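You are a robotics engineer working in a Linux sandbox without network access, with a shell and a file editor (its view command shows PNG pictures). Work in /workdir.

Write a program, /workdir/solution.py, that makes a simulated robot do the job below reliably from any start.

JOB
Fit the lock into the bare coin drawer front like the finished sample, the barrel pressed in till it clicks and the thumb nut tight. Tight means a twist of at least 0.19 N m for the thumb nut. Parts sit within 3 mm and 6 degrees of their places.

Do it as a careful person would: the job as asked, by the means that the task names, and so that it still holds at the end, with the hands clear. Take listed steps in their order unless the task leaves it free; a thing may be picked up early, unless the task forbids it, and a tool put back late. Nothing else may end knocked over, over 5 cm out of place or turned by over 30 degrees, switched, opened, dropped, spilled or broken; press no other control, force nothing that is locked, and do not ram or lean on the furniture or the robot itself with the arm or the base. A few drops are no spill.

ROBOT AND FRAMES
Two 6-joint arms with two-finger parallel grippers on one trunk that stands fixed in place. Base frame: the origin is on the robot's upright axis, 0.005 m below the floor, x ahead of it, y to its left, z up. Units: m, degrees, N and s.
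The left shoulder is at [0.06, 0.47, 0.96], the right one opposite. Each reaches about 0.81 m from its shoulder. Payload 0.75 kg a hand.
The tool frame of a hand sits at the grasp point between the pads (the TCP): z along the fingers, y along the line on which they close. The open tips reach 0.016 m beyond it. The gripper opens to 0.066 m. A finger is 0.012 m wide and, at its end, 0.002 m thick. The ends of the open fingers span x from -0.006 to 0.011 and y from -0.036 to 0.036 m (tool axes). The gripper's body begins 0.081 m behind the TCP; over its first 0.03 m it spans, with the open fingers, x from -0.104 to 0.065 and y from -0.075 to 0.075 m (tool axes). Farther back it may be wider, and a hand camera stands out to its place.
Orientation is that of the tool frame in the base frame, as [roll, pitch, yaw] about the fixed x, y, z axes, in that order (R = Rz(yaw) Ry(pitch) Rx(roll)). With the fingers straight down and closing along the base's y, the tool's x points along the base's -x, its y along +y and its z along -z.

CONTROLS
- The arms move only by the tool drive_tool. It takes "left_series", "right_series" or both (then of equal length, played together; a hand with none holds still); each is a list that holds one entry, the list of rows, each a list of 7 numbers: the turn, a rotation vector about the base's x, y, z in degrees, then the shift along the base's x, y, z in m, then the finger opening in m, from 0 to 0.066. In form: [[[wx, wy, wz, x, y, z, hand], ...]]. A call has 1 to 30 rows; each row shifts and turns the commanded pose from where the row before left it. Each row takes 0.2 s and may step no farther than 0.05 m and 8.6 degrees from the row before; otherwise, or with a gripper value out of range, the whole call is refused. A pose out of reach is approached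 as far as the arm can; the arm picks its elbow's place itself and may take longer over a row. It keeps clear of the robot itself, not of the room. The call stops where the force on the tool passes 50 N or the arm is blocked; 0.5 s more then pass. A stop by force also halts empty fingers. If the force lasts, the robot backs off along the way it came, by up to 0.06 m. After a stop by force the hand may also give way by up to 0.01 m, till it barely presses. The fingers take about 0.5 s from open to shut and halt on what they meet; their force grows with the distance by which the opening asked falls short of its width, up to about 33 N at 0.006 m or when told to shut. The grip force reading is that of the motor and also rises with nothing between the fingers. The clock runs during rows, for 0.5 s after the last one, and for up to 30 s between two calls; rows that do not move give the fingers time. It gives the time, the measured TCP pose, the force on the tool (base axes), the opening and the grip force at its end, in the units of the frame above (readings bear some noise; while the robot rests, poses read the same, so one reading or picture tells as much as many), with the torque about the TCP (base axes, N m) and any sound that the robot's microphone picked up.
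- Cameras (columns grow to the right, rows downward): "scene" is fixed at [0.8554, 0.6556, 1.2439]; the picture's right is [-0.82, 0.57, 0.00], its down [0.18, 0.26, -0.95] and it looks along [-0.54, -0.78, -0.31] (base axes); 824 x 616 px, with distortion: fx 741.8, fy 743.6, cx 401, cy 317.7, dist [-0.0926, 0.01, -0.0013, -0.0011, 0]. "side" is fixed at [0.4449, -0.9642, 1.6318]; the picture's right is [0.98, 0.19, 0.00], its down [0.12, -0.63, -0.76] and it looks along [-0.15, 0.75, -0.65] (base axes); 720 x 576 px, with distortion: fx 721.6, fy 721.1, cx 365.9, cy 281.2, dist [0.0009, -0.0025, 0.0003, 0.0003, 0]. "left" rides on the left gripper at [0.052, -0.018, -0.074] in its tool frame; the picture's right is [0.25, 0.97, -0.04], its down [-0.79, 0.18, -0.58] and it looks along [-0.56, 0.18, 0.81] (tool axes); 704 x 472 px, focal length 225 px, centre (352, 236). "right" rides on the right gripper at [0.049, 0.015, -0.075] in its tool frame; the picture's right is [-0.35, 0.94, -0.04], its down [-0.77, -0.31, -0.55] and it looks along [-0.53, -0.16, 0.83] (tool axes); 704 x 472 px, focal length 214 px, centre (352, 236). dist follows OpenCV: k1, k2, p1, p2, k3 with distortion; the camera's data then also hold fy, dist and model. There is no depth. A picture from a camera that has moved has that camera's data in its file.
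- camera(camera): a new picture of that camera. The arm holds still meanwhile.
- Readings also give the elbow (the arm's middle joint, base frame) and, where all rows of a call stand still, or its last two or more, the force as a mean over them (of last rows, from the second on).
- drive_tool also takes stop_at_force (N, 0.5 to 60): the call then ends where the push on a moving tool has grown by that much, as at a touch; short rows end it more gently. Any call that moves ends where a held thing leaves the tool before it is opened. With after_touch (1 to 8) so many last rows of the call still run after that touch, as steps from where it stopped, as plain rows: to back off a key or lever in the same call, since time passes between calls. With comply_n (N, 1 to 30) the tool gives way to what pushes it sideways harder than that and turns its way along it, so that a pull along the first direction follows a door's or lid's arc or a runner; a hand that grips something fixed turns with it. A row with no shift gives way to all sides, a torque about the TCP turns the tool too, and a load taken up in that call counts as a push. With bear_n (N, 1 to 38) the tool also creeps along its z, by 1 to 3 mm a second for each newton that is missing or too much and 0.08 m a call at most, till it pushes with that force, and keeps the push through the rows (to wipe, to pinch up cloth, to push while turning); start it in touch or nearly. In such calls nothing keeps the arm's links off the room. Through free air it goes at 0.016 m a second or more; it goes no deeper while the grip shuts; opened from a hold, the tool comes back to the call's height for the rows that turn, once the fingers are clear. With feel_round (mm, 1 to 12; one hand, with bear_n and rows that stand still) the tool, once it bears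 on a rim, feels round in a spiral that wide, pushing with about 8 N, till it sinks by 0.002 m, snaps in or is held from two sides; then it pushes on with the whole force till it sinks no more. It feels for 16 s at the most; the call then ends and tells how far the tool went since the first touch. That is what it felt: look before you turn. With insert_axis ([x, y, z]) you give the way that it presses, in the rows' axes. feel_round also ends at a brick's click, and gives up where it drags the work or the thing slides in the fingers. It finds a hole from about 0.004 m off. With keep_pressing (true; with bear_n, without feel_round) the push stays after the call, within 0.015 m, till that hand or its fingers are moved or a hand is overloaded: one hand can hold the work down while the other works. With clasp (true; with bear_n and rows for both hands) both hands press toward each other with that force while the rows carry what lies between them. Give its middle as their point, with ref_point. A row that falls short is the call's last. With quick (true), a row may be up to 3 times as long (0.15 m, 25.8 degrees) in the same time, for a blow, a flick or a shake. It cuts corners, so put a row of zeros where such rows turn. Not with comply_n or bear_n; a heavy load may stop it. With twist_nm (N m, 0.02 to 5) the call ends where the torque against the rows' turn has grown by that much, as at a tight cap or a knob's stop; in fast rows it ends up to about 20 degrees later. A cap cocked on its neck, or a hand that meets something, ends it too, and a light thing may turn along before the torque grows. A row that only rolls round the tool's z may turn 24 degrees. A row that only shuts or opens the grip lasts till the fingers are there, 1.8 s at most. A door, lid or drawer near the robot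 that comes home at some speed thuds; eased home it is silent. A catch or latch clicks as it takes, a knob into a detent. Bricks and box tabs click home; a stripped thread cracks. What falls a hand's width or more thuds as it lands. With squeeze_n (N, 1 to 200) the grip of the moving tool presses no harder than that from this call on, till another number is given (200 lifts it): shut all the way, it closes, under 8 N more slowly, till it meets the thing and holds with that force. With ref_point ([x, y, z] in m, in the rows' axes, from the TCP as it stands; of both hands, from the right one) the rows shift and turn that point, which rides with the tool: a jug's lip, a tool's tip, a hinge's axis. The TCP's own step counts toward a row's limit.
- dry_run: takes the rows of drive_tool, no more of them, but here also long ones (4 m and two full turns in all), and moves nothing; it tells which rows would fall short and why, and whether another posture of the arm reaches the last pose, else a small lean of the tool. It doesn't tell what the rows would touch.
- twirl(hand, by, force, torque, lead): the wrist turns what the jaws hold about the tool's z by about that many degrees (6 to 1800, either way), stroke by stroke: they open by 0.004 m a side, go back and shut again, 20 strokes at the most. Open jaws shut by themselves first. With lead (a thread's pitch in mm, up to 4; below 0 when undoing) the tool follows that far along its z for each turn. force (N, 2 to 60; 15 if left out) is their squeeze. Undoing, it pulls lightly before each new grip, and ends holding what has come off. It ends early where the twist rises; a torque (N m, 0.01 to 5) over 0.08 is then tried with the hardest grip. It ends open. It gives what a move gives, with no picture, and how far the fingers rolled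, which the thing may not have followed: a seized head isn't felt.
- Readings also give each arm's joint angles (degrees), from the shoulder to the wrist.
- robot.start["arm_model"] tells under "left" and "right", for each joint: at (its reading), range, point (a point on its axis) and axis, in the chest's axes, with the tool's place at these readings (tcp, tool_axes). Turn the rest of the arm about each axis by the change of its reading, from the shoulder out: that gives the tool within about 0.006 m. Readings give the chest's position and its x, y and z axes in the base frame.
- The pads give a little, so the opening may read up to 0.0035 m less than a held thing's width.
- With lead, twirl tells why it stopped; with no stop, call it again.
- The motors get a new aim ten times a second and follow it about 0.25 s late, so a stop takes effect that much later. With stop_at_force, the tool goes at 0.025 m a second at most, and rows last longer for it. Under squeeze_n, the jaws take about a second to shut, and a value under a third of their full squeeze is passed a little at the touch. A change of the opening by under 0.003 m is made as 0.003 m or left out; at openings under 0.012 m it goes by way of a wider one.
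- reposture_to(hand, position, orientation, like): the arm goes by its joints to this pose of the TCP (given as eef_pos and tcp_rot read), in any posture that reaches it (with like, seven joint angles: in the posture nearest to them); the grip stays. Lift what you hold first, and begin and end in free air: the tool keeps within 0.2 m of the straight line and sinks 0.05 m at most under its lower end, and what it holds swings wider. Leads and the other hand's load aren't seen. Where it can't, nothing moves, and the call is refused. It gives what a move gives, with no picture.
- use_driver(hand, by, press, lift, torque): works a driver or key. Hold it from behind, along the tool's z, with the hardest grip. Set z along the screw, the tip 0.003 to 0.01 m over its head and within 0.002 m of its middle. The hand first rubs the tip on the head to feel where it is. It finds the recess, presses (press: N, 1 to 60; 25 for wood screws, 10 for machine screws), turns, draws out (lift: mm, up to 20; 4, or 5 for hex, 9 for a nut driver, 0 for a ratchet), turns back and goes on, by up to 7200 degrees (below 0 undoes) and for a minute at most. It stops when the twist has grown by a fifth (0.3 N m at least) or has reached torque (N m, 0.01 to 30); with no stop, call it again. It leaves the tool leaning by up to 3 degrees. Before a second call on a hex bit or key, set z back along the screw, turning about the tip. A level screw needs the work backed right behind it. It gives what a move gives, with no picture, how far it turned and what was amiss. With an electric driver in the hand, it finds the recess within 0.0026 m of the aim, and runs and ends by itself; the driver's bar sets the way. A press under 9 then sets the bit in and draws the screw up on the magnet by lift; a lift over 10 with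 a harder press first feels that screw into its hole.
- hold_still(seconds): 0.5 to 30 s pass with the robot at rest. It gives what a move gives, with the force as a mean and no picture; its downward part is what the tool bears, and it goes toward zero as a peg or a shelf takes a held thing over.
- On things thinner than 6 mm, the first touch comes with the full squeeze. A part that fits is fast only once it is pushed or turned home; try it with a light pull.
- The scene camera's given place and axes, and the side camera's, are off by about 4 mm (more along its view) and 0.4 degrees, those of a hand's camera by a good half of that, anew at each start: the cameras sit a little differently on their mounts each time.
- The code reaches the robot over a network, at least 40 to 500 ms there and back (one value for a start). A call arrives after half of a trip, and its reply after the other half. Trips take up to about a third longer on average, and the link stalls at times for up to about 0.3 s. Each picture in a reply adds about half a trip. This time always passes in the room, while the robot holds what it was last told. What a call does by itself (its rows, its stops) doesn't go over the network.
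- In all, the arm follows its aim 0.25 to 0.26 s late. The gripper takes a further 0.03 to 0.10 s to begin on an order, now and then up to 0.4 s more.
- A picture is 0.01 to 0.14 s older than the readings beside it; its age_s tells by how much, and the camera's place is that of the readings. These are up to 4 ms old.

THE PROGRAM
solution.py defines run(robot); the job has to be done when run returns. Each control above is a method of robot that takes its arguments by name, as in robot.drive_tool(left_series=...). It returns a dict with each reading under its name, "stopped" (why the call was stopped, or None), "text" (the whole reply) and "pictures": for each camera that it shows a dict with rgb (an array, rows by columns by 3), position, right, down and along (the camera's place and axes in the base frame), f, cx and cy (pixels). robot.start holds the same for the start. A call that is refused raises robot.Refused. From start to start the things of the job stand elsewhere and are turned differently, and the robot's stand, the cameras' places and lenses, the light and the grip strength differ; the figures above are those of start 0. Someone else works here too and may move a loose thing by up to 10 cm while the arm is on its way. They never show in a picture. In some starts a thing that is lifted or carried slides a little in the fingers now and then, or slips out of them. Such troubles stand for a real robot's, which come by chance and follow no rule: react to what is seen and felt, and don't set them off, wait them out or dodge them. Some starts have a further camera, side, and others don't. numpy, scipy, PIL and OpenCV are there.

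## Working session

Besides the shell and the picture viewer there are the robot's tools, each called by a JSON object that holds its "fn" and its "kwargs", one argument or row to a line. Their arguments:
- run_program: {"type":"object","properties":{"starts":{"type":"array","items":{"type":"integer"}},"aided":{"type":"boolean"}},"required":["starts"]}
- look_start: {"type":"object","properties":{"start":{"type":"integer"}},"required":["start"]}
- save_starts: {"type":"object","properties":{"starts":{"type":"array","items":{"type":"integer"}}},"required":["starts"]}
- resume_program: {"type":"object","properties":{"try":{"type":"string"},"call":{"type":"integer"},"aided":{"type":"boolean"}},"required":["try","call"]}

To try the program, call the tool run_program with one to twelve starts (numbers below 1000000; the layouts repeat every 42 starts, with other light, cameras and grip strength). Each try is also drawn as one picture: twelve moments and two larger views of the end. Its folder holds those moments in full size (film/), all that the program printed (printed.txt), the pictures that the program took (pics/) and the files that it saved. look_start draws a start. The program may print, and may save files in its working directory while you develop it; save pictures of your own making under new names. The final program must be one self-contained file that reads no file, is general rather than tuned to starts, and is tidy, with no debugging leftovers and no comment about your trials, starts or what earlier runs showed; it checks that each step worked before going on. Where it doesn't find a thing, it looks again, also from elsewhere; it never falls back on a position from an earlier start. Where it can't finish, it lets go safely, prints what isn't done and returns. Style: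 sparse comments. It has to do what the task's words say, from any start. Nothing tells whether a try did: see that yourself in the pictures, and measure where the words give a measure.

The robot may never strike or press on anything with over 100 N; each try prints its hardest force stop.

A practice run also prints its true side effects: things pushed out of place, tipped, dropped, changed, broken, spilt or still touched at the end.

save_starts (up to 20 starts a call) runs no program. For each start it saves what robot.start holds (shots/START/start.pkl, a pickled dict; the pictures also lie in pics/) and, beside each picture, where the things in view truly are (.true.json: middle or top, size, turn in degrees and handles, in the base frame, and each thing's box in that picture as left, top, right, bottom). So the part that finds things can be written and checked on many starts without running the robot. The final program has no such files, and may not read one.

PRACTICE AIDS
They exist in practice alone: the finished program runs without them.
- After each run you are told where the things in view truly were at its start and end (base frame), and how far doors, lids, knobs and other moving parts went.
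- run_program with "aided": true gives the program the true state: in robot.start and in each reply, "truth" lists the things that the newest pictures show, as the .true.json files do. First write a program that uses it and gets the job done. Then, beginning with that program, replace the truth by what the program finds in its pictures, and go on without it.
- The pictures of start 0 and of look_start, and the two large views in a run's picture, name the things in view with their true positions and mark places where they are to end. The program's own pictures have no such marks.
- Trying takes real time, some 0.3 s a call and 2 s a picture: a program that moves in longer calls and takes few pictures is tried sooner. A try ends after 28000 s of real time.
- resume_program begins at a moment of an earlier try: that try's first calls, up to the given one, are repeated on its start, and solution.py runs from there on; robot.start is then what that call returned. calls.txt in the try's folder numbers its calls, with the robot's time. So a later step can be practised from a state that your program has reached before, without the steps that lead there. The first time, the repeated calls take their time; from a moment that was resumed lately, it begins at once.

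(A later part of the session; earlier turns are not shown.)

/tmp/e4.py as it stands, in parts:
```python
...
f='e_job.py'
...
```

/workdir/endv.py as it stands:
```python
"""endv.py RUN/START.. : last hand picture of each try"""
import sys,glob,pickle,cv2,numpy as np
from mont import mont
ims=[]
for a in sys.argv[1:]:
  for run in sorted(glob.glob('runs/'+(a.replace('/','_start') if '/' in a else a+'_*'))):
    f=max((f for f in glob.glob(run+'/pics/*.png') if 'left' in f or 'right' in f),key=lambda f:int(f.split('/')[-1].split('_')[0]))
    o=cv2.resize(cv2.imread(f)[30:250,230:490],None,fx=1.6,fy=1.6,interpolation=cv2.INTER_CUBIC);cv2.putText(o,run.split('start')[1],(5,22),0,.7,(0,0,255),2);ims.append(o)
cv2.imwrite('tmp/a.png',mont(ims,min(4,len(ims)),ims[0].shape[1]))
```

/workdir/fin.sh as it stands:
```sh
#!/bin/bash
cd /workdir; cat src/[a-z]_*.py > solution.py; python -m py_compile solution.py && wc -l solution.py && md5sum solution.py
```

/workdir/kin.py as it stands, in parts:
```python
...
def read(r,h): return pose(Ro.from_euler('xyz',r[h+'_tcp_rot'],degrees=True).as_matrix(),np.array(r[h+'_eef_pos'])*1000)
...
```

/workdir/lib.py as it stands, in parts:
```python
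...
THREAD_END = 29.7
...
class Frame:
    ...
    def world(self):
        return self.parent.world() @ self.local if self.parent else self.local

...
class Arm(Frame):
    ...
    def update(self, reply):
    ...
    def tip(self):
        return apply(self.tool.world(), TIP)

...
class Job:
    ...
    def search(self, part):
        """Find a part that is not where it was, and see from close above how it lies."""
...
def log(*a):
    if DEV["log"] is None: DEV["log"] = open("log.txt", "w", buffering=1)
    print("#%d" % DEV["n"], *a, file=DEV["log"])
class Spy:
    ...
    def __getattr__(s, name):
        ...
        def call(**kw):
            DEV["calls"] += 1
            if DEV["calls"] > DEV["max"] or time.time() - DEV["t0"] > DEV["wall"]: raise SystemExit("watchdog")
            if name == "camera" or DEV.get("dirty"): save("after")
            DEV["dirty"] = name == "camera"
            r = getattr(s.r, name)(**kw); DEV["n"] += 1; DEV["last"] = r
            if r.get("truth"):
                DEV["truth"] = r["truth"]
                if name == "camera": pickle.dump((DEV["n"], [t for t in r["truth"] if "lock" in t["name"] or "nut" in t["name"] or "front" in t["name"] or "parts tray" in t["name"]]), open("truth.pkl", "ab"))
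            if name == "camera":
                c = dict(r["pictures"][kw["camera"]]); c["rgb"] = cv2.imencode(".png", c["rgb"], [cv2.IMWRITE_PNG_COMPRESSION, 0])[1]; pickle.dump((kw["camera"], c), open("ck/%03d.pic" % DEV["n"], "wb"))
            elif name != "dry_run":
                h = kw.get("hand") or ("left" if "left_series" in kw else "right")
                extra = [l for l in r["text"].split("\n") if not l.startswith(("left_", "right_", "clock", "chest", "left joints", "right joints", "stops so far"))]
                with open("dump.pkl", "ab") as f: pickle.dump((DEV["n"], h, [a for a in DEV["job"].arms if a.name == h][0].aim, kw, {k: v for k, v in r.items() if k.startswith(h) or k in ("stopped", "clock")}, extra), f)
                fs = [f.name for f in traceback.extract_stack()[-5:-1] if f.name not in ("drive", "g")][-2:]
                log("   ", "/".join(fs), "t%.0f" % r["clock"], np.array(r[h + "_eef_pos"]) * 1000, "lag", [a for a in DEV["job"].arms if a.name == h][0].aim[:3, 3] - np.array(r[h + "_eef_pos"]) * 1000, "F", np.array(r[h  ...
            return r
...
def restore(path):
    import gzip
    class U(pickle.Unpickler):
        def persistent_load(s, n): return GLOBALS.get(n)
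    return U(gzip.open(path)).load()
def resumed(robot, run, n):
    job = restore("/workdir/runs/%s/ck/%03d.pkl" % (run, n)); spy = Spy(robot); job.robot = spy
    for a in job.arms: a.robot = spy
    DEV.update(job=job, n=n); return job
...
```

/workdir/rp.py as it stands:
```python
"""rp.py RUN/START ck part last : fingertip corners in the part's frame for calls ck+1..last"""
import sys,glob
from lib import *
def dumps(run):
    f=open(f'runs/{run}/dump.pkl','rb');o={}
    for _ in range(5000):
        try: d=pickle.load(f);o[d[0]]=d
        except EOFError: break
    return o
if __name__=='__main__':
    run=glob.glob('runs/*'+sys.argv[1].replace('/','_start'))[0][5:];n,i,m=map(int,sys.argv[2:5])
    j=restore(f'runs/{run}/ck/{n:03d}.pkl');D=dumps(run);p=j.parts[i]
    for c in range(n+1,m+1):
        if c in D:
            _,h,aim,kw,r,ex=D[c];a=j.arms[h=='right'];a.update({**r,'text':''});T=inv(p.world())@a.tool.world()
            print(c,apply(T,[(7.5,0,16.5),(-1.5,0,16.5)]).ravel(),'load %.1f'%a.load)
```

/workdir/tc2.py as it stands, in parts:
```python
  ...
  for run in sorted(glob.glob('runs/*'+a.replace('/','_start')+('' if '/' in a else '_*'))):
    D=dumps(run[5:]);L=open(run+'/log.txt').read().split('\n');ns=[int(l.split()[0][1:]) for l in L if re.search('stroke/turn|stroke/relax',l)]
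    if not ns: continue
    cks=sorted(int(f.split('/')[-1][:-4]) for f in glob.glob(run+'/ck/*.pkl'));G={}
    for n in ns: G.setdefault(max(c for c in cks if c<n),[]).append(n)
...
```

{"fn": "run_program", "kwargs": {
  "starts": [133,127,132,142,141,25,37,9,92,104,184,185],
  "aided": true
}}

```text
start 133: the program ran to its end; ended at 1594 s after 1143 calls; force stops 0; side effects: none; picture: runs/045_start133/film.png
truly, at the start (base frame, m): bare coin drawer front middle [0.472, -0.014, 0.862], turned -70.0 degrees; locking bar middle [0.4, -0.163, 0.868], turned 139.0 degrees; locking bar middle [0.453, -0.183, 0.868], turned -81.0 degrees; lock cam middle [0.408, -0.307, 0.869], turned -108.0 degrees; lock barrel middle [0.424, -0.259, 0.877], turned -99.0 degrees; thumb nut middle [0.392, -0.232, 0.864], turned 110.0 degrees; lock sample middle [0.422, 0.186, 0.881], turned -70.0 degrees; green parts tray middle [0.414, -0.228, 0.861], turned -96.0 degrees; room key card middle [0.596, 0.057, 0.854], turned -42.0 degrees; room key card middle [0.608, 0.174, 0.854], turned -145.0 degrees; laundry token middle [0.622, -0.064, 0.858], turned 177.0 degrees; laundry token middle [0.614, -0.194, 0.858], turned 99.0 degrees; dollar coin middle [0.614, -0.098, 0.858], turned 120.0 degrees; laundry token middle [0.607, -0.138, 0.858], turned 105.0 degrees; laundry token middle [0.62, -0.164, 0.858], turned -114.0 degrees; quarter coin middle [0.652, -0.066, 0.858], turned 98.0 degrees
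truly, at the end (base frame, m): bare coin drawer front middle [0.445, -0.034, 0.862], turned -76.0 degrees; locking bar middle [0.411, -0.01, 0.876], turned 104.0 degrees; locking bar middle [0.479, -0.059, 0.876], turned -76.0 degrees; lock cam middle [0.445, -0.035, 0.879], turned -80.0 degrees; lock barrel middle [0.445, -0.034, 0.877], turned -79.0 degrees; thumb nut middle [0.445, -0.034, 0.889], turned -119.0 degrees; green parts tray middle [0.413, -0.232, 0.861], turned -96.0 degrees; lock sample middle [0.422, 0.186, 0.881], turned -70.0 degrees; laundry token middle [0.614, -0.194, 0.858], turned 99.0 degrees; room key card middle [0.608, 0.174, 0.854], turned -145.0 degrees; laundry token middle [0.62, -0.164, 0.858], turned -114.0 degrees; laundry token middle [0.607, -0.138, 0.858], turned 105.0 degrees
The lock is fitted: the barrel clicked home and the nut took 0.43 N m.

start 127: the program ran to its end; ended at 1109 s after 830 calls; force stops 0; side effects: none; picture: runs/045_start127/film.png
truly, at the start (base frame, m): bare coin drawer front middle [0.465, 0.091, 0.862], turned -76.0 degrees; locking bar middle [0.38, -0.088, 0.868], turned -111.0 degrees; locking bar middle [0.422, -0.085, 0.868], turned -104.0 degrees; lock cam middle [0.4, -0.228, 0.868], turned 77.0 degrees; lock barrel middle [0.429, -0.152, 0.877], turned 37.0 degrees; thumb nut middle [0.374, -0.154, 0.865], turned -155.0 degrees; green parts tray middle [0.403, -0.14, 0.861], turned -93.0 degrees; laundry token middle [0.604, -0.128, 0.859], turned 89.0 degrees; lock sample middle [0.448, 0.329, 0.882], turned -98.0 degrees; laundry token middle [0.608, -0.072, 0.859], turned 94.0 degrees; laundry token middle [0.616, -0.1, 0.859], turned -125.0 degrees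; laundry token middle [0.641, -0.137, 0.859], turned -56.0 degrees; dollar coin middle [0.622, -0.035, 0.859], turned 109.0 degrees; quarter coin middle [0.638, -0.069, 0.859], turned 125.0 degrees; coin tray middle [0.648, -0.071, 0.861], turned 78.0 degrees; dollar coin middle [0.655, -0.092, 0.859], turned -93.0 degrees
truly, at the end (base frame, m): bare coin drawer front middle [0.444, 0.115, 0.862], turned -81.0 degrees; locking bar middle [0.475, 0.088, 0.876], turned -82.0 degrees; locking bar middle [0.413, 0.141, 0.876], turned 99.0 degrees; lock cam middle [0.443, 0.115, 0.88], turned 97.0 degrees; lock barrel middle [0.444, 0.115, 0.878], turned 96.0 degrees; thumb nut middle [0.444, 0.115, 0.89], turned 36.0 degrees; lock sample middle [0.448, 0.329, 0.882], turned -98.0 degrees; green parts tray middle [0.403, -0.14, 0.861], turned -93.0 degrees; room key card middle [0.625, 0.294, 0.854], turned -149.0 degrees; room key card middle [0.626, 0.201, 0.854], turned -118.0 degrees
The lock is fitted: the barrel clicked home and the nut took 0.43 N m.

start 132: the program ran to its end; ended at 855 s after 714 calls; force stops 0; side effects: none; picture: runs/045_start132/film.png
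truly, at the start (base frame, m): bare coin drawer front middle [0.405, 0.135, 0.877], turned -68.0 degrees; locking bar middle [0.419, -0.038, 0.882], turned -155.0 degrees; locking bar middle [0.476, -0.025, 0.882], turned 107.0 degrees; lock cam middle [0.442, -0.17, 0.882], turned -84.0 degrees; lock barrel middle [0.448, -0.107, 0.892], turned 107.0 degrees; thumb nut middle [0.407, -0.095, 0.879], turned -143.0 degrees; green parts tray middle [0.438, -0.088, 0.875], turned -87.0 degrees; lock sample middle [0.376, 0.352, 0.896], turned -110.0 degrees; room key card middle [0.519, 0.239, 0.869], turned -28.0 degrees; room key card middle [0.522, 0.349, 0.869], turned -97.0 degrees; laundry token middle [0.608, 0.109, 0.873], turned -176.0 degrees; dollar coin middle [0.604, 0.076, 0.873], turned 127.0 degrees; laundry token middle [0.6, 0.038, 0.873], turned 112.0 degrees; quarter coin middle [0.637, 0.111, 0.873], turned 104.0 degrees; laundry token middle [0.613, -0.014, 0.873], turned 106.0 degrees; quarter coin middle [0.635, 0.081, 0.873], turned 19.0 degrees
truly, at the end (base frame, m): bare coin drawer front middle [0.402, 0.143, 0.877], turned -74.0 degrees; locking bar middle [0.436, 0.12, 0.89], turned -75.0 degrees; locking bar middle [0.368, 0.165, 0.89], turned 106.0 degrees; lock cam middle [0.402, 0.143, 0.894], turned 105.0 degrees; lock barrel middle [0.402, 0.143, 0.892], turned -167.0 degrees; thumb nut middle [0.402, 0.143, 0.904], turned 113.0 degrees; lock sample middle [0.376, 0.352, 0.896], turned -110.0 degrees; room key card middle [0.522, 0.349, 0.869], turned -97.0 degrees; room key card middle [0.519, 0.239, 0.869], turned -28.0 degrees; green parts tray middle [0.438, -0.088, 0.875], turned -87.0 degrees; dosing cup middle [0.633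, 0.397, 0.902], turned 72.0 degrees; lint brush middle [0.667, 0.26, 0.886], turned 134.0 degrees
The lock is fitted: the barrel clicked home and the nut took 0.49 N m.

start 142: the program ran to its end; ended at 919 s after 647 calls; force stops 0; side effects: none; picture: runs/045_start142/film.png
truly, at the start (base frame, m): bare coin drawer front middle [0.466, 0.164, 0.863], turned -123.0 degrees; locking bar middle [0.374, -0.049, 0.869], turned 97.0 degrees; locking bar middle [0.43, -0.019, 0.869], turned 100.0 degrees; lock cam middle [0.414, -0.172, 0.87], turned 90.0 degrees; lock barrel middle [0.438, -0.092, 0.878], turned 96.0 degrees; thumb nut middle [0.373, -0.13, 0.866], turned -172.0 degrees; lock sample middle [0.415, 0.369, 0.882], turned -80.0 degrees; green parts tray middle [0.411, -0.096, 0.862], turned -88.0 degrees; room key card middle [0.603, 0.239, 0.856], turned -76.0 degrees; room key card middle [0.594, 0.425, 0.856], turned 87.0 degrees; lint brush middle [0.71, 0.254, 0.878], turned 111.0 degrees; laundry token middle [0.63, 0.086, 0.861], turned 176.0 degrees; dollar coin middle [0.621, 0.054, 0.861], turned 119.0 degrees; quarter coin middle [0.659, 0.083, 0.861], turned 97.0 degrees; laundry token middle [0.619, -0.035, 0.861], turned 98.0 degrees; laundry token middle [0.613, 0.017, 0.861], turned 104.0 degrees
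truly, at the end (base frame, m): bare coin drawer front middle [0.464, 0.165, 0.863], turned -125.0 degrees; locking bar middle [0.46, 0.203, 0.877], turned 55.0 degrees; locking bar middle [0.468, 0.126, 0.877], turned -126.0 degrees; lock cam middle [0.464, 0.164, 0.88], turned -126.0 degrees; lock barrel middle [0.464, 0.165, 0.878], turned 142.0 degrees; thumb nut middle [0.465, 0.165, 0.89], turned 162.0 degrees; lock sample middle [0.415, 0.369, 0.882], turned -80.0 degrees; green parts tray middle [0.411, -0.096, 0.862], turned -88.0 degrees; room key card middle [0.594, 0.425, 0.856], turned 87.0 degrees; room key card middle [0.603, 0.239, 0.856], turned -76.0 degrees
The lock is fitted: the barrel clicked home and the nut took 0.44 N m.

start 141: the program ran to its end; ended at 915 s after 773 calls; force stops 0; side effects: none; picture: runs/045_start141/film.png
truly, at the start (base frame, m): bare coin drawer front middle [0.529, -0.02, 0.859], turned -117.0 degrees; locking bar middle [0.476, -0.175, 0.865], turned -74.0 degrees; locking bar middle [0.538, -0.189, 0.865], turned 82.0 degrees; lock cam middle [0.499, -0.327, 0.866], turned 84.0 degrees; lock barrel middle [0.52, -0.264, 0.874], turned 89.0 degrees; thumb nut middle [0.475, -0.248, 0.862], turned -136.0 degrees; green parts tray middle [0.514, -0.247, 0.858], turned -100.0 degrees; lock sample middle [0.53, 0.17, 0.877], turned -103.0 degrees; laundry token middle [0.67, -0.231, 0.856], turned 89.0 degrees; laundry token middle [0.672, -0.179, 0.856], turned 95.0 degrees; laundry token middle [0.681, -0.205, 0.856], turned -124.0 degrees; dollar coin middle [0.686, -0.144, 0.856], turned 110.0 degrees; laundry token middle [0.709, -0.24, 0.856], turned -56.0 degrees; quarter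 coin middle [0.703, -0.176, 0.856], turned 125.0 degrees; coin tray middle [0.715, -0.178, 0.858], turned 79.0 degrees; dollar coin middle [0.722, -0.198, 0.856], turned -92.0 degrees
truly, at the end (base frame, m): bare coin drawer front middle [0.451, -0.006, 0.859], turned -121.0 degrees; locking bar middle [0.459, -0.043, 0.872], turned -121.0 degrees; locking bar middle [0.445, 0.032, 0.872], turned 60.0 degrees; lock cam middle [0.452, -0.005, 0.876], turned 59.0 degrees; lock barrel middle [0.452, -0.005, 0.874], turned 57.0 degrees; thumb nut middle [0.452, -0.005, 0.885], turned -152.0 degrees; green parts tray middle [0.516, -0.247, 0.858], turned -100.0 degrees; lock sample middle [0.53, 0.17, 0.877], turned -103.0 degrees
The lock is fitted: the barrel clicked home and the nut took 0.51 N m.

start 25: the program ran to its end; ended at 1268 s after 1020 calls; force stops 0; side effects: none; picture: runs/045_start25/film.png
truly, at the start (base frame, m): 
truly, at the end (base frame, m): 
The barrel fell from the fingers and has to be taken again.
The bar fell from the fingers and has to be taken again.
The bar fell from the fingers and has to be taken again.
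The lock is fitted: the barrel clicked home and the nut took 0.43 N m.

start 37: the program ran to its end; ended at 1083 s after 796 calls; force stops 0; side effects: none; picture: runs/045_start37/film.png
truly, at the start (base frame, m): bare coin drawer front middle [0.461, 0.109, 0.876], turned -65.0 degrees; locking bar middle [0.448, -0.076, 0.882], turned 90.0 degrees; locking bar middle [0.515, -0.078, 0.882], turned -96.0 degrees; lock cam middle [0.474, -0.2, 0.882], turned -83.0 degrees; lock barrel middle [0.497, -0.158, 0.891], turned 125.0 degrees; thumb nut middle [0.432, -0.168, 0.878], turned 0.0 degrees; lock sample middle [0.424, 0.299, 0.895], turned -109.0 degrees; green parts tray middle [0.474, -0.125, 0.875], turned -89.0 degrees; room key card middle [0.632, 0.223, 0.868], turned 160.0 degrees; dollar coin middle [0.64, 0.012, 0.873], turned 121.0 degrees; laundry token middle [0.648, 0.044, 0.873], turned 178.0 degrees; laundry token middle [0.633, -0.025, 0.873], turned 106.0 degrees
truly, at the end (base frame, m): bare coin drawer front middle [0.458, 0.118, 0.876], turned 169.0 degrees; locking bar middle [0.492, 0.137, 0.89], turned -10.0 degrees; locking bar middle [0.423, 0.098, 0.89], turned 169.0 degrees; lock cam middle [0.458, 0.117, 0.893], turned -12.0 degrees; lock barrel middle [0.458, 0.118, 0.891], turned 77.0 degrees; thumb nut middle [0.458, 0.118, 0.903], turned 103.0 degrees; lock sample middle [0.424, 0.299, 0.895], turned -109.0 degrees; green parts tray middle [0.474, -0.125, 0.875], turned -89.0 degrees; room key card middle [0.652, 0.297, 0.868], turned -113.0 degrees; room key card middle [0.632, 0.223, 0.868], turned 160.0 degrees
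The lock is fitted: the barrel clicked home and the nut took 0.34 N m.

start 9: the program ran to its end; ended at 1051 s after 919 calls; force stops 0; side effects: none; picture: runs/045_start9/film.png
truly, at the start (base frame, m): bare coin drawer front middle [0.464, 0.088, 0.862], turned -85.0 degrees; locking bar middle [0.366, -0.1, 0.868], turned -127.0 degrees; locking bar middle [0.453, -0.112, 0.868], turned -108.0 degrees; lock cam middle [0.4, -0.243, 0.87], turned -120.0 degrees; lock barrel middle [0.448, -0.21, 0.877], turned 172.0 degrees; thumb nut middle [0.378, -0.176, 0.865], turned -123.0 degrees; green parts tray middle [0.406, -0.165, 0.862], turned -93.0 degrees; lock sample middle [0.465, 0.317, 0.881], turned -75.0 degrees; laundry token middle [0.607, -0.119, 0.859], turned 89.0 degrees; laundry token middle [0.609, -0.068, 0.859], turned 95.0 degrees; laundry token middle [0.617, -0.094, 0.859], turned -125.0 degrees; laundry token middle [0.642, -0.129, 0.859], turned -56.0 degrees; room key card middle [0.599, 0.117, 0.855], turned -119.0 degrees; dollar coin middle [0.623, -0.034, 0.859], turned 109.0 degrees; quarter coin middle [0.639, -0.066, 0.859], turned 125.0 degrees; coin tray middle [0.649, -0.068, 0.861], turned 78.0 degrees
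truly, at the end (base frame, m): bare coin drawer front middle [0.468, 0.095, 0.862], turned 154.0 degrees; locking bar middle [0.43, 0.085, 0.875], turned 154.0 degrees; locking bar middle [0.506, 0.105, 0.875], turned -26.0 degrees; lock cam middle [0.468, 0.095, 0.879], turned -27.0 degrees; lock barrel middle [0.468, 0.095, 0.877], turned 151.0 degrees; thumb nut middle [0.468, 0.095, 0.888], turned 50.0 degrees; lock sample middle [0.465, 0.317, 0.881], turned -75.0 degrees; green parts tray middle [0.411, -0.161, 0.862], turned -93.0 degrees; room key card middle [0.621, 0.319, 0.855], turned -70.0 degrees
The lock is fitted: the barrel clicked home and the nut took 0.30 N m.

start 92: the program ran to its end; ended at 930 s after 778 calls; force stops 0; side effects: none; picture: runs/045_start92/film.png
truly, at the start (base frame, m): bare coin drawer front middle [0.478, 0.078, 0.861], turned -92.0 degrees; locking bar middle [0.426, -0.175, 0.867], turned -98.0 degrees; locking bar middle [0.492, -0.135, 0.867], turned 98.0 degrees; lock cam middle [0.499, -0.286, 0.867], turned 109.0 degrees; lock barrel middle [0.51, -0.209, 0.877], turned 103.0 degrees; thumb nut middle [0.462, -0.228, 0.863], turned -176.0 degrees; green parts tray middle [0.477, -0.21, 0.859], turned -76.0 degrees; lock sample middle [0.458, 0.263, 0.881], turned -71.0 degrees; laundry token middle [0.641, -0.157, 0.857], turned 102.0 degrees; laundry token middle [0.631, -0.103, 0.857], turned 108.0 degrees; laundry token middle [0.647, -0.128, 0.857], turned -112.0 degrees; dollar coin middle [0.638, -0.065, 0.857], turned 123.0 degrees; laundry token middle [0.683, -0.158, 0.857], turned -43.0 degrees; quarter coin middle [0.663, -0.094, 0.857], turned 138.0 degrees; coin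 tray middle [0.675, -0.094, 0.859], turned 92.0 degrees; laundry token middle [0.645, -0.032, 0.857], turned 180.0 degrees
truly, at the end (base frame, m): bare coin drawer front middle [0.435, 0.098, 0.861], turned -97.0 degrees; locking bar middle [0.411, 0.133, 0.875], turned 84.0 degrees; locking bar middle [0.459, 0.063, 0.875], turned -97.0 degrees; lock cam middle [0.435, 0.098, 0.88], turned -98.0 degrees; lock barrel middle [0.435, 0.098, 0.877], turned 171.0 degrees; thumb nut middle [0.435, 0.098, 0.89], turned -138.0 degrees; lock sample middle [0.458, 0.265, 0.881], turned -72.0 degrees; green parts tray middle [0.477, -0.21, 0.859], turned -76.0 degrees; room key card middle [0.598, 0.217, 0.853], turned -85.0 degrees; dosing cup middle [0.668, 0.274, 0.887], turned 41.0 degrees
The lock is fitted: the barrel clicked home and the nut took 0.55 N m.

start 104: the program ran to its end; ended at 947 s after 791 calls; force stops 0; side effects: none; picture: runs/045_start104/film.png
truly, at the start (base frame, m): bare coin drawer front middle [0.51, -0.021, 0.863], turned -103.0 degrees; locking bar middle [0.45, -0.184, 0.869], turned -48.0 degrees; locking bar middle [0.515, -0.192, 0.869], turned 92.0 degrees; lock cam middle [0.478, -0.327, 0.869], turned 67.0 degrees; lock barrel middle [0.515, -0.276, 0.878], turned -65.0 degrees; thumb nut middle [0.452, -0.243, 0.865], turned -68.0 degrees; green parts tray middle [0.487, -0.242, 0.862], turned -94.0 degrees; lock sample middle [0.534, 0.212, 0.882], turned -89.0 degrees
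truly, at the end (base frame, m): bare coin drawer front middle [0.456, 0.056, 0.863], turned -121.0 degrees; locking bar middle [0.463, 0.015, 0.877], turned -121.0 degrees; locking bar middle [0.449, 0.096, 0.877], turned 59.0 degrees; lock cam middle [0.456, 0.056, 0.881], turned 58.0 degrees; lock barrel middle [0.456, 0.056, 0.878], turned -32.0 degrees; thumb nut middle [0.456, 0.056, 0.891], turned -107.0 degrees; green parts tray middle [0.487, -0.241, 0.862], turned -94.0 degrees; lock sample middle [0.534, 0.212, 0.882], turned -89.0 degrees
The barrel fell from the fingers and has to be taken again.
The cam fell from the fingers and has to be taken again.
The lock is fitted: the barrel clicked home and the nut took 0.40 N m.

start 184: the program ran to its end; ended at 925 s after 673 calls; force stops 0; side effects: none; picture: runs/045_start184/film.png
truly, at the start (base frame, m): bare coin drawer front middle [0.466, 0.163, 0.863], turned -123.0 degrees; locking bar middle [0.374, -0.049, 0.869], turned 97.0 degrees; locking bar middle [0.43, -0.019, 0.869], turned 100.0 degrees; lock cam middle [0.414, -0.173, 0.87], turned 90.0 degrees; lock barrel middle [0.438, -0.092, 0.878], turned 96.0 degrees; thumb nut middle [0.373, -0.13, 0.866], turned -172.0 degrees; green parts tray middle [0.411, -0.096, 0.862], turned -88.0 degrees; lock sample middle [0.416, 0.369, 0.882], turned -80.0 degrees; room key card middle [0.603, 0.239, 0.856], turned -76.0 degrees; laundry token middle [0.619, -0.035, 0.861], turned 98.0 degrees; laundry token middle [0.63, 0.085, 0.861], turned 176.0 degrees; laundry token middle [0.613, 0.017, 0.861], turned 104.0 degrees; dollar coin middle [0.621, 0.054, 0.861], turned 119.0 degrees; laundry token middle [0.626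, -0.008, 0.861], turned -115.0 degrees; quarter coin middle [0.659, 0.083, 0.861], turned 97.0 degrees; quarter coin middle [0.653, 0.054, 0.861], turned 11.0 degrees
truly, at the end (base frame, m): bare coin drawer front middle [0.468, 0.165, 0.863], turned -129.0 degrees; locking bar middle [0.467, 0.204, 0.877], turned 52.0 degrees; locking bar middle [0.47, 0.126, 0.877], turned -129.0 degrees; lock cam middle [0.468, 0.166, 0.88], turned -130.0 degrees; lock barrel middle [0.469, 0.166, 0.878], turned 139.0 degrees; thumb nut middle [0.469, 0.166, 0.89], turned 166.0 degrees; lock sample middle [0.416, 0.369, 0.882], turned -80.0 degrees; green parts tray middle [0.412, -0.096, 0.862], turned -88.0 degrees; room key card middle [0.595, 0.424, 0.856], turned 87.0 degrees; room key card middle [0.603, 0.239, 0.856], turned -76.0 degrees
The lock is fitted: the barrel clicked home and the nut took 0.42 N m.

start 185: the program ran to its end; ended at 1115 s after 935 calls; force stops 0; side effects: none; picture: runs/045_start185/film.png
truly, at the start (base frame, m): bare coin drawer front middle [0.374, 0.093, 0.869], turned -99.0 degrees; locking bar middle [0.346, -0.141, 0.875], turned -103.0 degrees; locking bar middle [0.416, -0.132, 0.875], turned -82.0 degrees; lock cam middle [0.405, -0.3, 0.875], turned -69.0 degrees; lock barrel middle [0.423, -0.233, 0.885], turned -139.0 degrees; thumb nut middle [0.366, -0.231, 0.872], turned 75.0 degrees; green parts tray middle [0.395, -0.216, 0.867], turned -81.0 degrees; lock sample middle [0.379, 0.285, 0.89], turned -83.0 degrees; laundry token middle [0.581, -0.131, 0.866], turned 104.0 degrees; laundry token middle [0.57, -0.081, 0.866], turned 110.0 degrees; laundry token middle [0.586, -0.103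, 0.866], turned -110.0 degrees; laundry token middle [0.622, -0.13, 0.866], turned -41.0 degrees; dollar coin middle [0.575, -0.044, 0.866], turned 125.0 degrees; quarter coin middle [0.6, -0.071, 0.866], turned 140.0 degrees; room key card middle [0.577, 0.106, 0.861], turned 132.0 degrees; coin tray middle [0.612, -0.07, 0.868], turned 93.0 degrees
truly, at the end (base frame, m): 
The bar fell from the fingers and has to be taken again.
The lock is fitted: the barrel clicked home and the nut took 0.43 N m.
```

```bash
cd /workdir && cp old/final_037.py solution.py; for d in runs/045_*; do echo ${d##*start} $(grep -E "<< (cam_skewed|square_cam|upright)" $d/log.txt | sed -E 's/ cpu.*//; s/<< //; s/\[.*\]//' | tr '\n' ' '); done; python tc2.py 045 2>&1 | tail -3; cp tmp/a.png tmp/b.png; python endv.py 045/25 045/185 2>&1 | tail -1
```

```text
104 #754 cam_skewed False -0.9 #780 cam_skewed False -0.8 #784 upright True turns 5.16
127 #815 cam_skewed False -0.7 #818 cam_skewed False -0.7 #823 upright True turns 6.49
132 #701 cam_skewed False -0.9 #706 upright True turns 6.25
133 #990 cam_skewed False -4.6 #995 cam_skewed True -4.7 #1046 square_cam #1131 cam_skewed False -3.9 #1136 upright True turns 6.34
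141 #732 cam_skewed False -0.2 #762 cam_skewed False -0.4 #766 upright True turns 7.08
142 #634 cam_skewed False -1.0 #639 upright True turns 5.18
184 #660 cam_skewed False -1.4 #665 upright True turns 5.18
185 #922 cam_skewed False -1.3 #927 upright True turns 7.24
25 #1004 cam_skewed False -1.3 #1007 cam_skewed False -1.4 #1013 upright True turns 6.08
37 #785 cam_skewed False -0.8 #789 upright True turns 5.84
9 #907 cam_skewed False -1.4 #911 upright True turns 7.60
92 #723 cam_skewed False 0.2 #728 cam_skewed False 0.8 #733 upright False turns 5.89 #764 cam_skewed False -0.8 #770 upright True turns 5.94
```

View /workdir/tmp/b.png

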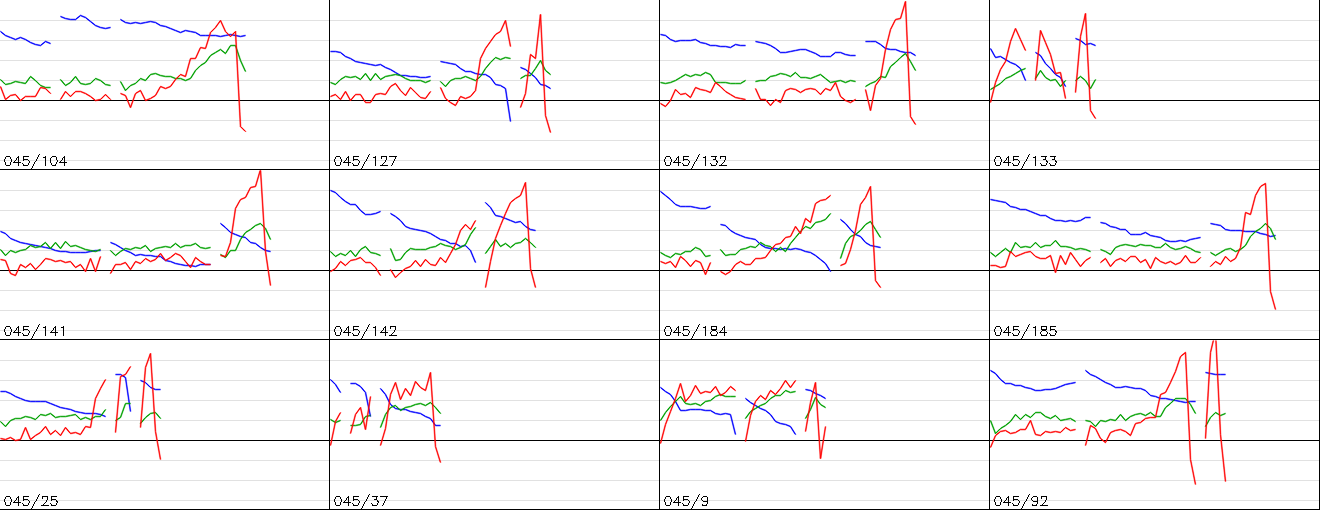

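View /workdir/tmp/a.png

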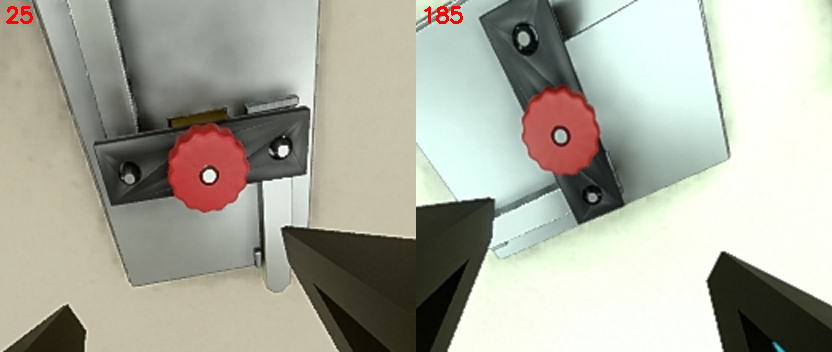

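```bash
cd /workdir
rm -rf old/src_045; cp -r src old/src_045; cat > tc3.py <<'E'
"""tc3.py RUN/START : torque/load/height per step of the strokes"""
import sys,glob,re
from lib import *
import lib
from rp import dumps
lib.log=lambda *a:None
for a in sys.argv[1:]:
    run=glob.glob('runs/*'+a.replace('/','_start'))[0]
    D=dumps(run[5:]);L=open(run+'/log.txt').read().split('\n');ns=[int(l.split()[0][1:]) for l in L if re.search('stroke/turn',l)]
    cks=sorted(int(f.split('/')[-1][:-4]) for f in glob.glob(run+'/ck/*.pkl'));G={}
    for n in ns: G.setdefault(max(c for c in cks if c<n),[]).append(n)
    print('==',a)
    for c in sorted(G):
        job=restore(run+'/ck/%03d.pkl'%c);top=job.front.world()[2,3]+THREAD_END*job.scene.scale;R=[]
        for n in G[c]:
            _,hand,aim,kw,r,ex=D[n];arm=job.arms[hand=='right'];arm.update(dict(r,text=''));R.append((arm.torque*100,arm.load,arm.tip()[2]-top))
        R=np.array(R)
        if R[:,0].max()<17: print('free %.1f sd %.1f'%(R[:,0].mean(),R[:,0].std()),end='; ')
        else: print('\n',c,hand[0],'g%.0f'%r[hand+'_gripper_force'],*['%.0f/%.0f/%.1f'%tuple(x) for x in R])
    print()
E
python tc3.py 045/9 045/37 030/37 2>&1 | tail -40; ls -d runs/*_start9
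```

```text
== 045/9
free 2.8 sd 2.5; free 4.4 sd 1.6; free 4.2 sd 1.2; free 4.4 sd 2.8; free 2.7 sd 1.6; free 3.8 sd 2.0; free 4.5 sd 2.2; free 4.0 sd 2.8; 
 756 l g33 5/8/4.9 2/10/4.7 4/11/4.8 7/13/4.6 3/11/4.6 13/10/4.5 16/11/4.2 23/16/4.0 22/18/4.0 25/19/4.0 18/22/3.9 26/23/3.7 25/25/3.3 28/24/3.2 27/25/3.0 24/26/1.7

 810 l g34 8/14/5.0 14/17/4.7 21/19/4.1 28/22/3.2 19/18/3.2 22/18/3.3 27/18/3.3 23/17/3.3 24/19/3.2 24/20/3.2 27/22/2.9 22/23/2.8 24/22/2.9 27/22/2.8 25/22/0.8

 845 l g33 12/14/3.9 19/16/3.6 22/17/3.3 20/18/3.2 25/21/2.8 23/22/2.2 26/22/2.0 30/25/1.9 26/24/1.7 30/24/1.0

 876 l g33 19/15/5.1 29/21/4.9 -9/18/4.7 7/16/4.4

== 045/37
free 2.6 sd 2.1; free 3.3 sd 1.5; free 4.4 sd 1.7; free 3.7 sd 1.6; free 3.4 sd 2.0; free 4.0 sd 2.2; 
 620 l g33 4/11/6.2 11/9/5.8 17/10/5.9 26/15/5.7 25/18/5.4 18/19/4.7 30/19/1.6

 646 l g33 18/12/4.5 19/14/4.4 19/13/4.3 25/12/4.2 19/15/4.1 17/15/4.0 21/14/4.0 19/15/3.9 28/16/4.0 21/18/3.8 31/17/3.1 22/20/2.3 25/21/1.9 33/22/0.8
free -1.2 sd 7.4; free 11.5 sd 2.1; 
 728 l g33 13/7/5.7 16/8/5.6 5/12/5.1 22/12/2.7

 745 l g33 6/13/4.6 23/16/3.7 29/17/3.3 20/15/3.2 26/16/3.3 22/17/3.2 29/18/3.1 26/18/3.0 25/17/2.7 34/19/2.5 -3/16/1.9 -11/13/1.9

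== 030/37
free 1.5 sd 2.6; free 3.4 sd 2.7; free 4.0 sd 2.1; free 2.9 sd 1.3; free 3.1 sd 2.8; free 2.9 sd 1.8; 
 610 l g33 2/9/5.3 10/10/5.1 19/13/4.5 25/19/4.2 29/20/3.0 25/19/-0.7 30/22/-0.9 29/24/-0.9 15/22/-3.4 23/23/-3.5 20/23/-3.6 19/28/-3.8 26/32/-3.8 17/30/-5.0 33/32/-5.1 31/33/-5.4 35/33/-5.5 29/32/-5.9 11/23/-19.5

 652 l g33 12/9/2.9 21/10/2.6 28/17/1.9 30/20/0.5 26/24/-3.6 30/29/-3.7 35/32/-3.7 37/32/-3.8 31/32/-3.8 39/32/-3.9 30/33/-3.7 35/31/-3.6 -18/27/-3.6 -18/22/-3.6

runs/028_start9
runs/045_start9
```

```bash
cd /workdir && ./fin.sh && cp solution.py old/final_046.py && sed -n '/def leave_nut/,/def push_back/p;/def work/,/def withdraw/p' solution.py && awk 'length>120' solution.py | wc -l; grep -nE "open\(|pickle|truth|DEV|import " solution.py; python -m pyflakes solution.py 2>&1 | tail -3
```

```text
2044 solution.py
0ef013feac915989629d0c01d69dbbb1  solution.py
    def leave_nut(self, arm):
        self.expect_nut()
        self.scene.loosen(self.front, sigmas(0, 3, 2, 0))
        arm.relax()
        arm.grip(self.held_width + 13)
        arm.rise(18)

    def strained(self):
        return sum(torque > 0.6 * TIGHT for torque in self.torques)

    def note_torque(self, torque):
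        self.torques.append(torque)
        high = sorted([0] * 6 + self.torques[-10:], reverse=True)
        self.tight = ((high[0] > 1.4 * TIGHT and high[1] > TIGHT) or high[5] > TIGHT
                      or (self.strained() > 25 and high[4] > 0.85 * TIGHT))

    def stroke(self):
        """Turn the nut as far as the wrist goes, or till it is tight."""
        arm, tilt, yaw, sweep = self.plan_stroke()
        if not self.take_nut(arm, yaw, tilt):
            return self.check_fitted()
        if not self.latched() and not self.press_home(arm):
            raise GiveUp("the barrel has come out of its catch")
        wrench = Wrench(arm, apply(self.nut.world(), 10 * UP), self.front.world()[:3, 3])
        wrench.centre()
        firm, height = False, apply(arm.tool.world(), PAD)[2]
        # Any lower, the fingertips would turn the cam and add to the twist.
        lowest = self.front.world()[2, 3] + THREAD_END * self.scene.scale + tip_depth(tilt) + 0.8
        for _ in range(150):
            near = self.turns + wrench.angle / (2 * np.pi) > 4.5
            firm = arm.torque > (0.1 if firm else 0.14) or max(self.torques[-4:], default=0) > 0.7 * TIGHT
            step, force = (4, self.push) if firm else (16, 11) if near else (32, 8)
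            wrench.turn(min(step * DEG, sweep - wrench.angle + 1e-6), force)
            sunk = height - apply(arm.tool.world(), PAD)[2]
            height -= sunk
            # The push keeps the front from turning along, but too much slides the pads down the nut.
            self.push = max(0.7 * force, 7) if firm and sunk > 0.8 else min(self.push + 1, 33 if firm else 20)
            if height > lowest:
                self.note_torque(arm.torque)
            slipping = height - max(sunk, 0) < lowest or arm.width < self.held_width - 1.5
            if wrench.angle >= sweep or wrench.stopped or self.tight or slipping:
                break
        self.turns += wrench.angle / (2 * np.pi)
        if self.tight:
            # Take the strain off and bring the barrel back to the middle of its play.
            wrench.turn(-4 * DEG, 12)
            wrench.turn(-2.5 * DEG, 10)
            wrench.centre()
        self.leave_nut(arm)

    def cam_skewed(self):
        """See whether the cam has turned along with the nut."""
        self.scene.loosen(self.cam, sigmas(0, 5, 0.5, 0))
        self.look(self.visit_front(65), self.cam)
        return heading(self.misfit(self.cam)) < -4.7 * DEG

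    def square_cam(self):
        """Slacken the nut, then turn the cam back with a fingertip on it at either side of the nut."""
        arm, tilt, yaw, sweep = self.plan_stroke()
        middle = yaw - sweep / 2

        def across():
            return middle + (heading(self.cam.world()) - middle) % np.pi - np.pi / 2

        def twist(steps, force):
            wrench = Wrench(arm, apply(self.nut.world(), 10 * UP), self.front.world()[:3, 3])
            for step in steps:
                wrench.turn(step, force)
            self.leave_nut(arm)
        if not self.take_nut(arm, middle - 45 * DEG, tilt):
            return
        self.tight, self.torques = False, []
        twist([0] + [-8 * DEG] * 11, self.push)
        self.look(arm, self.front, self.nut, self.cam)
        arm.move(flat(z=22) @ self.nut_grasp(across(), tilt), self.held_width + 7)
        arm.guide(arm.tool, PAD, self.nut_grasp(across(), tilt), 14, 1.2)
        self.look(arm, self.front, self.nut, self.cam)
        offset = arm.guide(arm.tool, PAD, self.nut_grasp(across(), tilt), -NUT_GRIP - 4, 1.0, 20)
        if abs(offset[2] + NUT_GRIP) < 3:
            twist([-5 * DEG] * 4, 15)
        else:
            self.leave_nut(arm)

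    def push_back(self):
    def work(self):
        self.survey()
        checks = 0
        for _ in range(200):
            if self.barrel in self.fitted and self.cam not in self.fitted and not self.latched():
                self.fitted.remove(self.barrel)
            if self.loose():
                self.advance(self.next_part())
            elif not self.tight:
                if self.turns > 14 or self.strained() > 90:
                    raise GiveUp("the nut does not come tight")
                self.stroke()
            elif checks < 3 and self.cam_skewed():
                checks += 1
                self.square_cam()
            elif self.pulls:
                self.push_back()
            elif self.upright():
                return self.check_whole()
            elif checks == 4:
                raise GiveUp("the barrel may lean in its seat")
            else:
                checks, self.tight, self.torques = checks + 1, False, []
        raise GiveUp("too many steps were needed")

    def withdraw(self):
0
7:from collections import namedtuple
8:from itertools import product
10:import cv2
11:import numpy as np
12:from scipy.ndimage import maximum_filter1d
13:from scipy.spatial import ConvexHull
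14:from scipy.spatial.transform import Rotation
python3.13: No module named pyflakes
```

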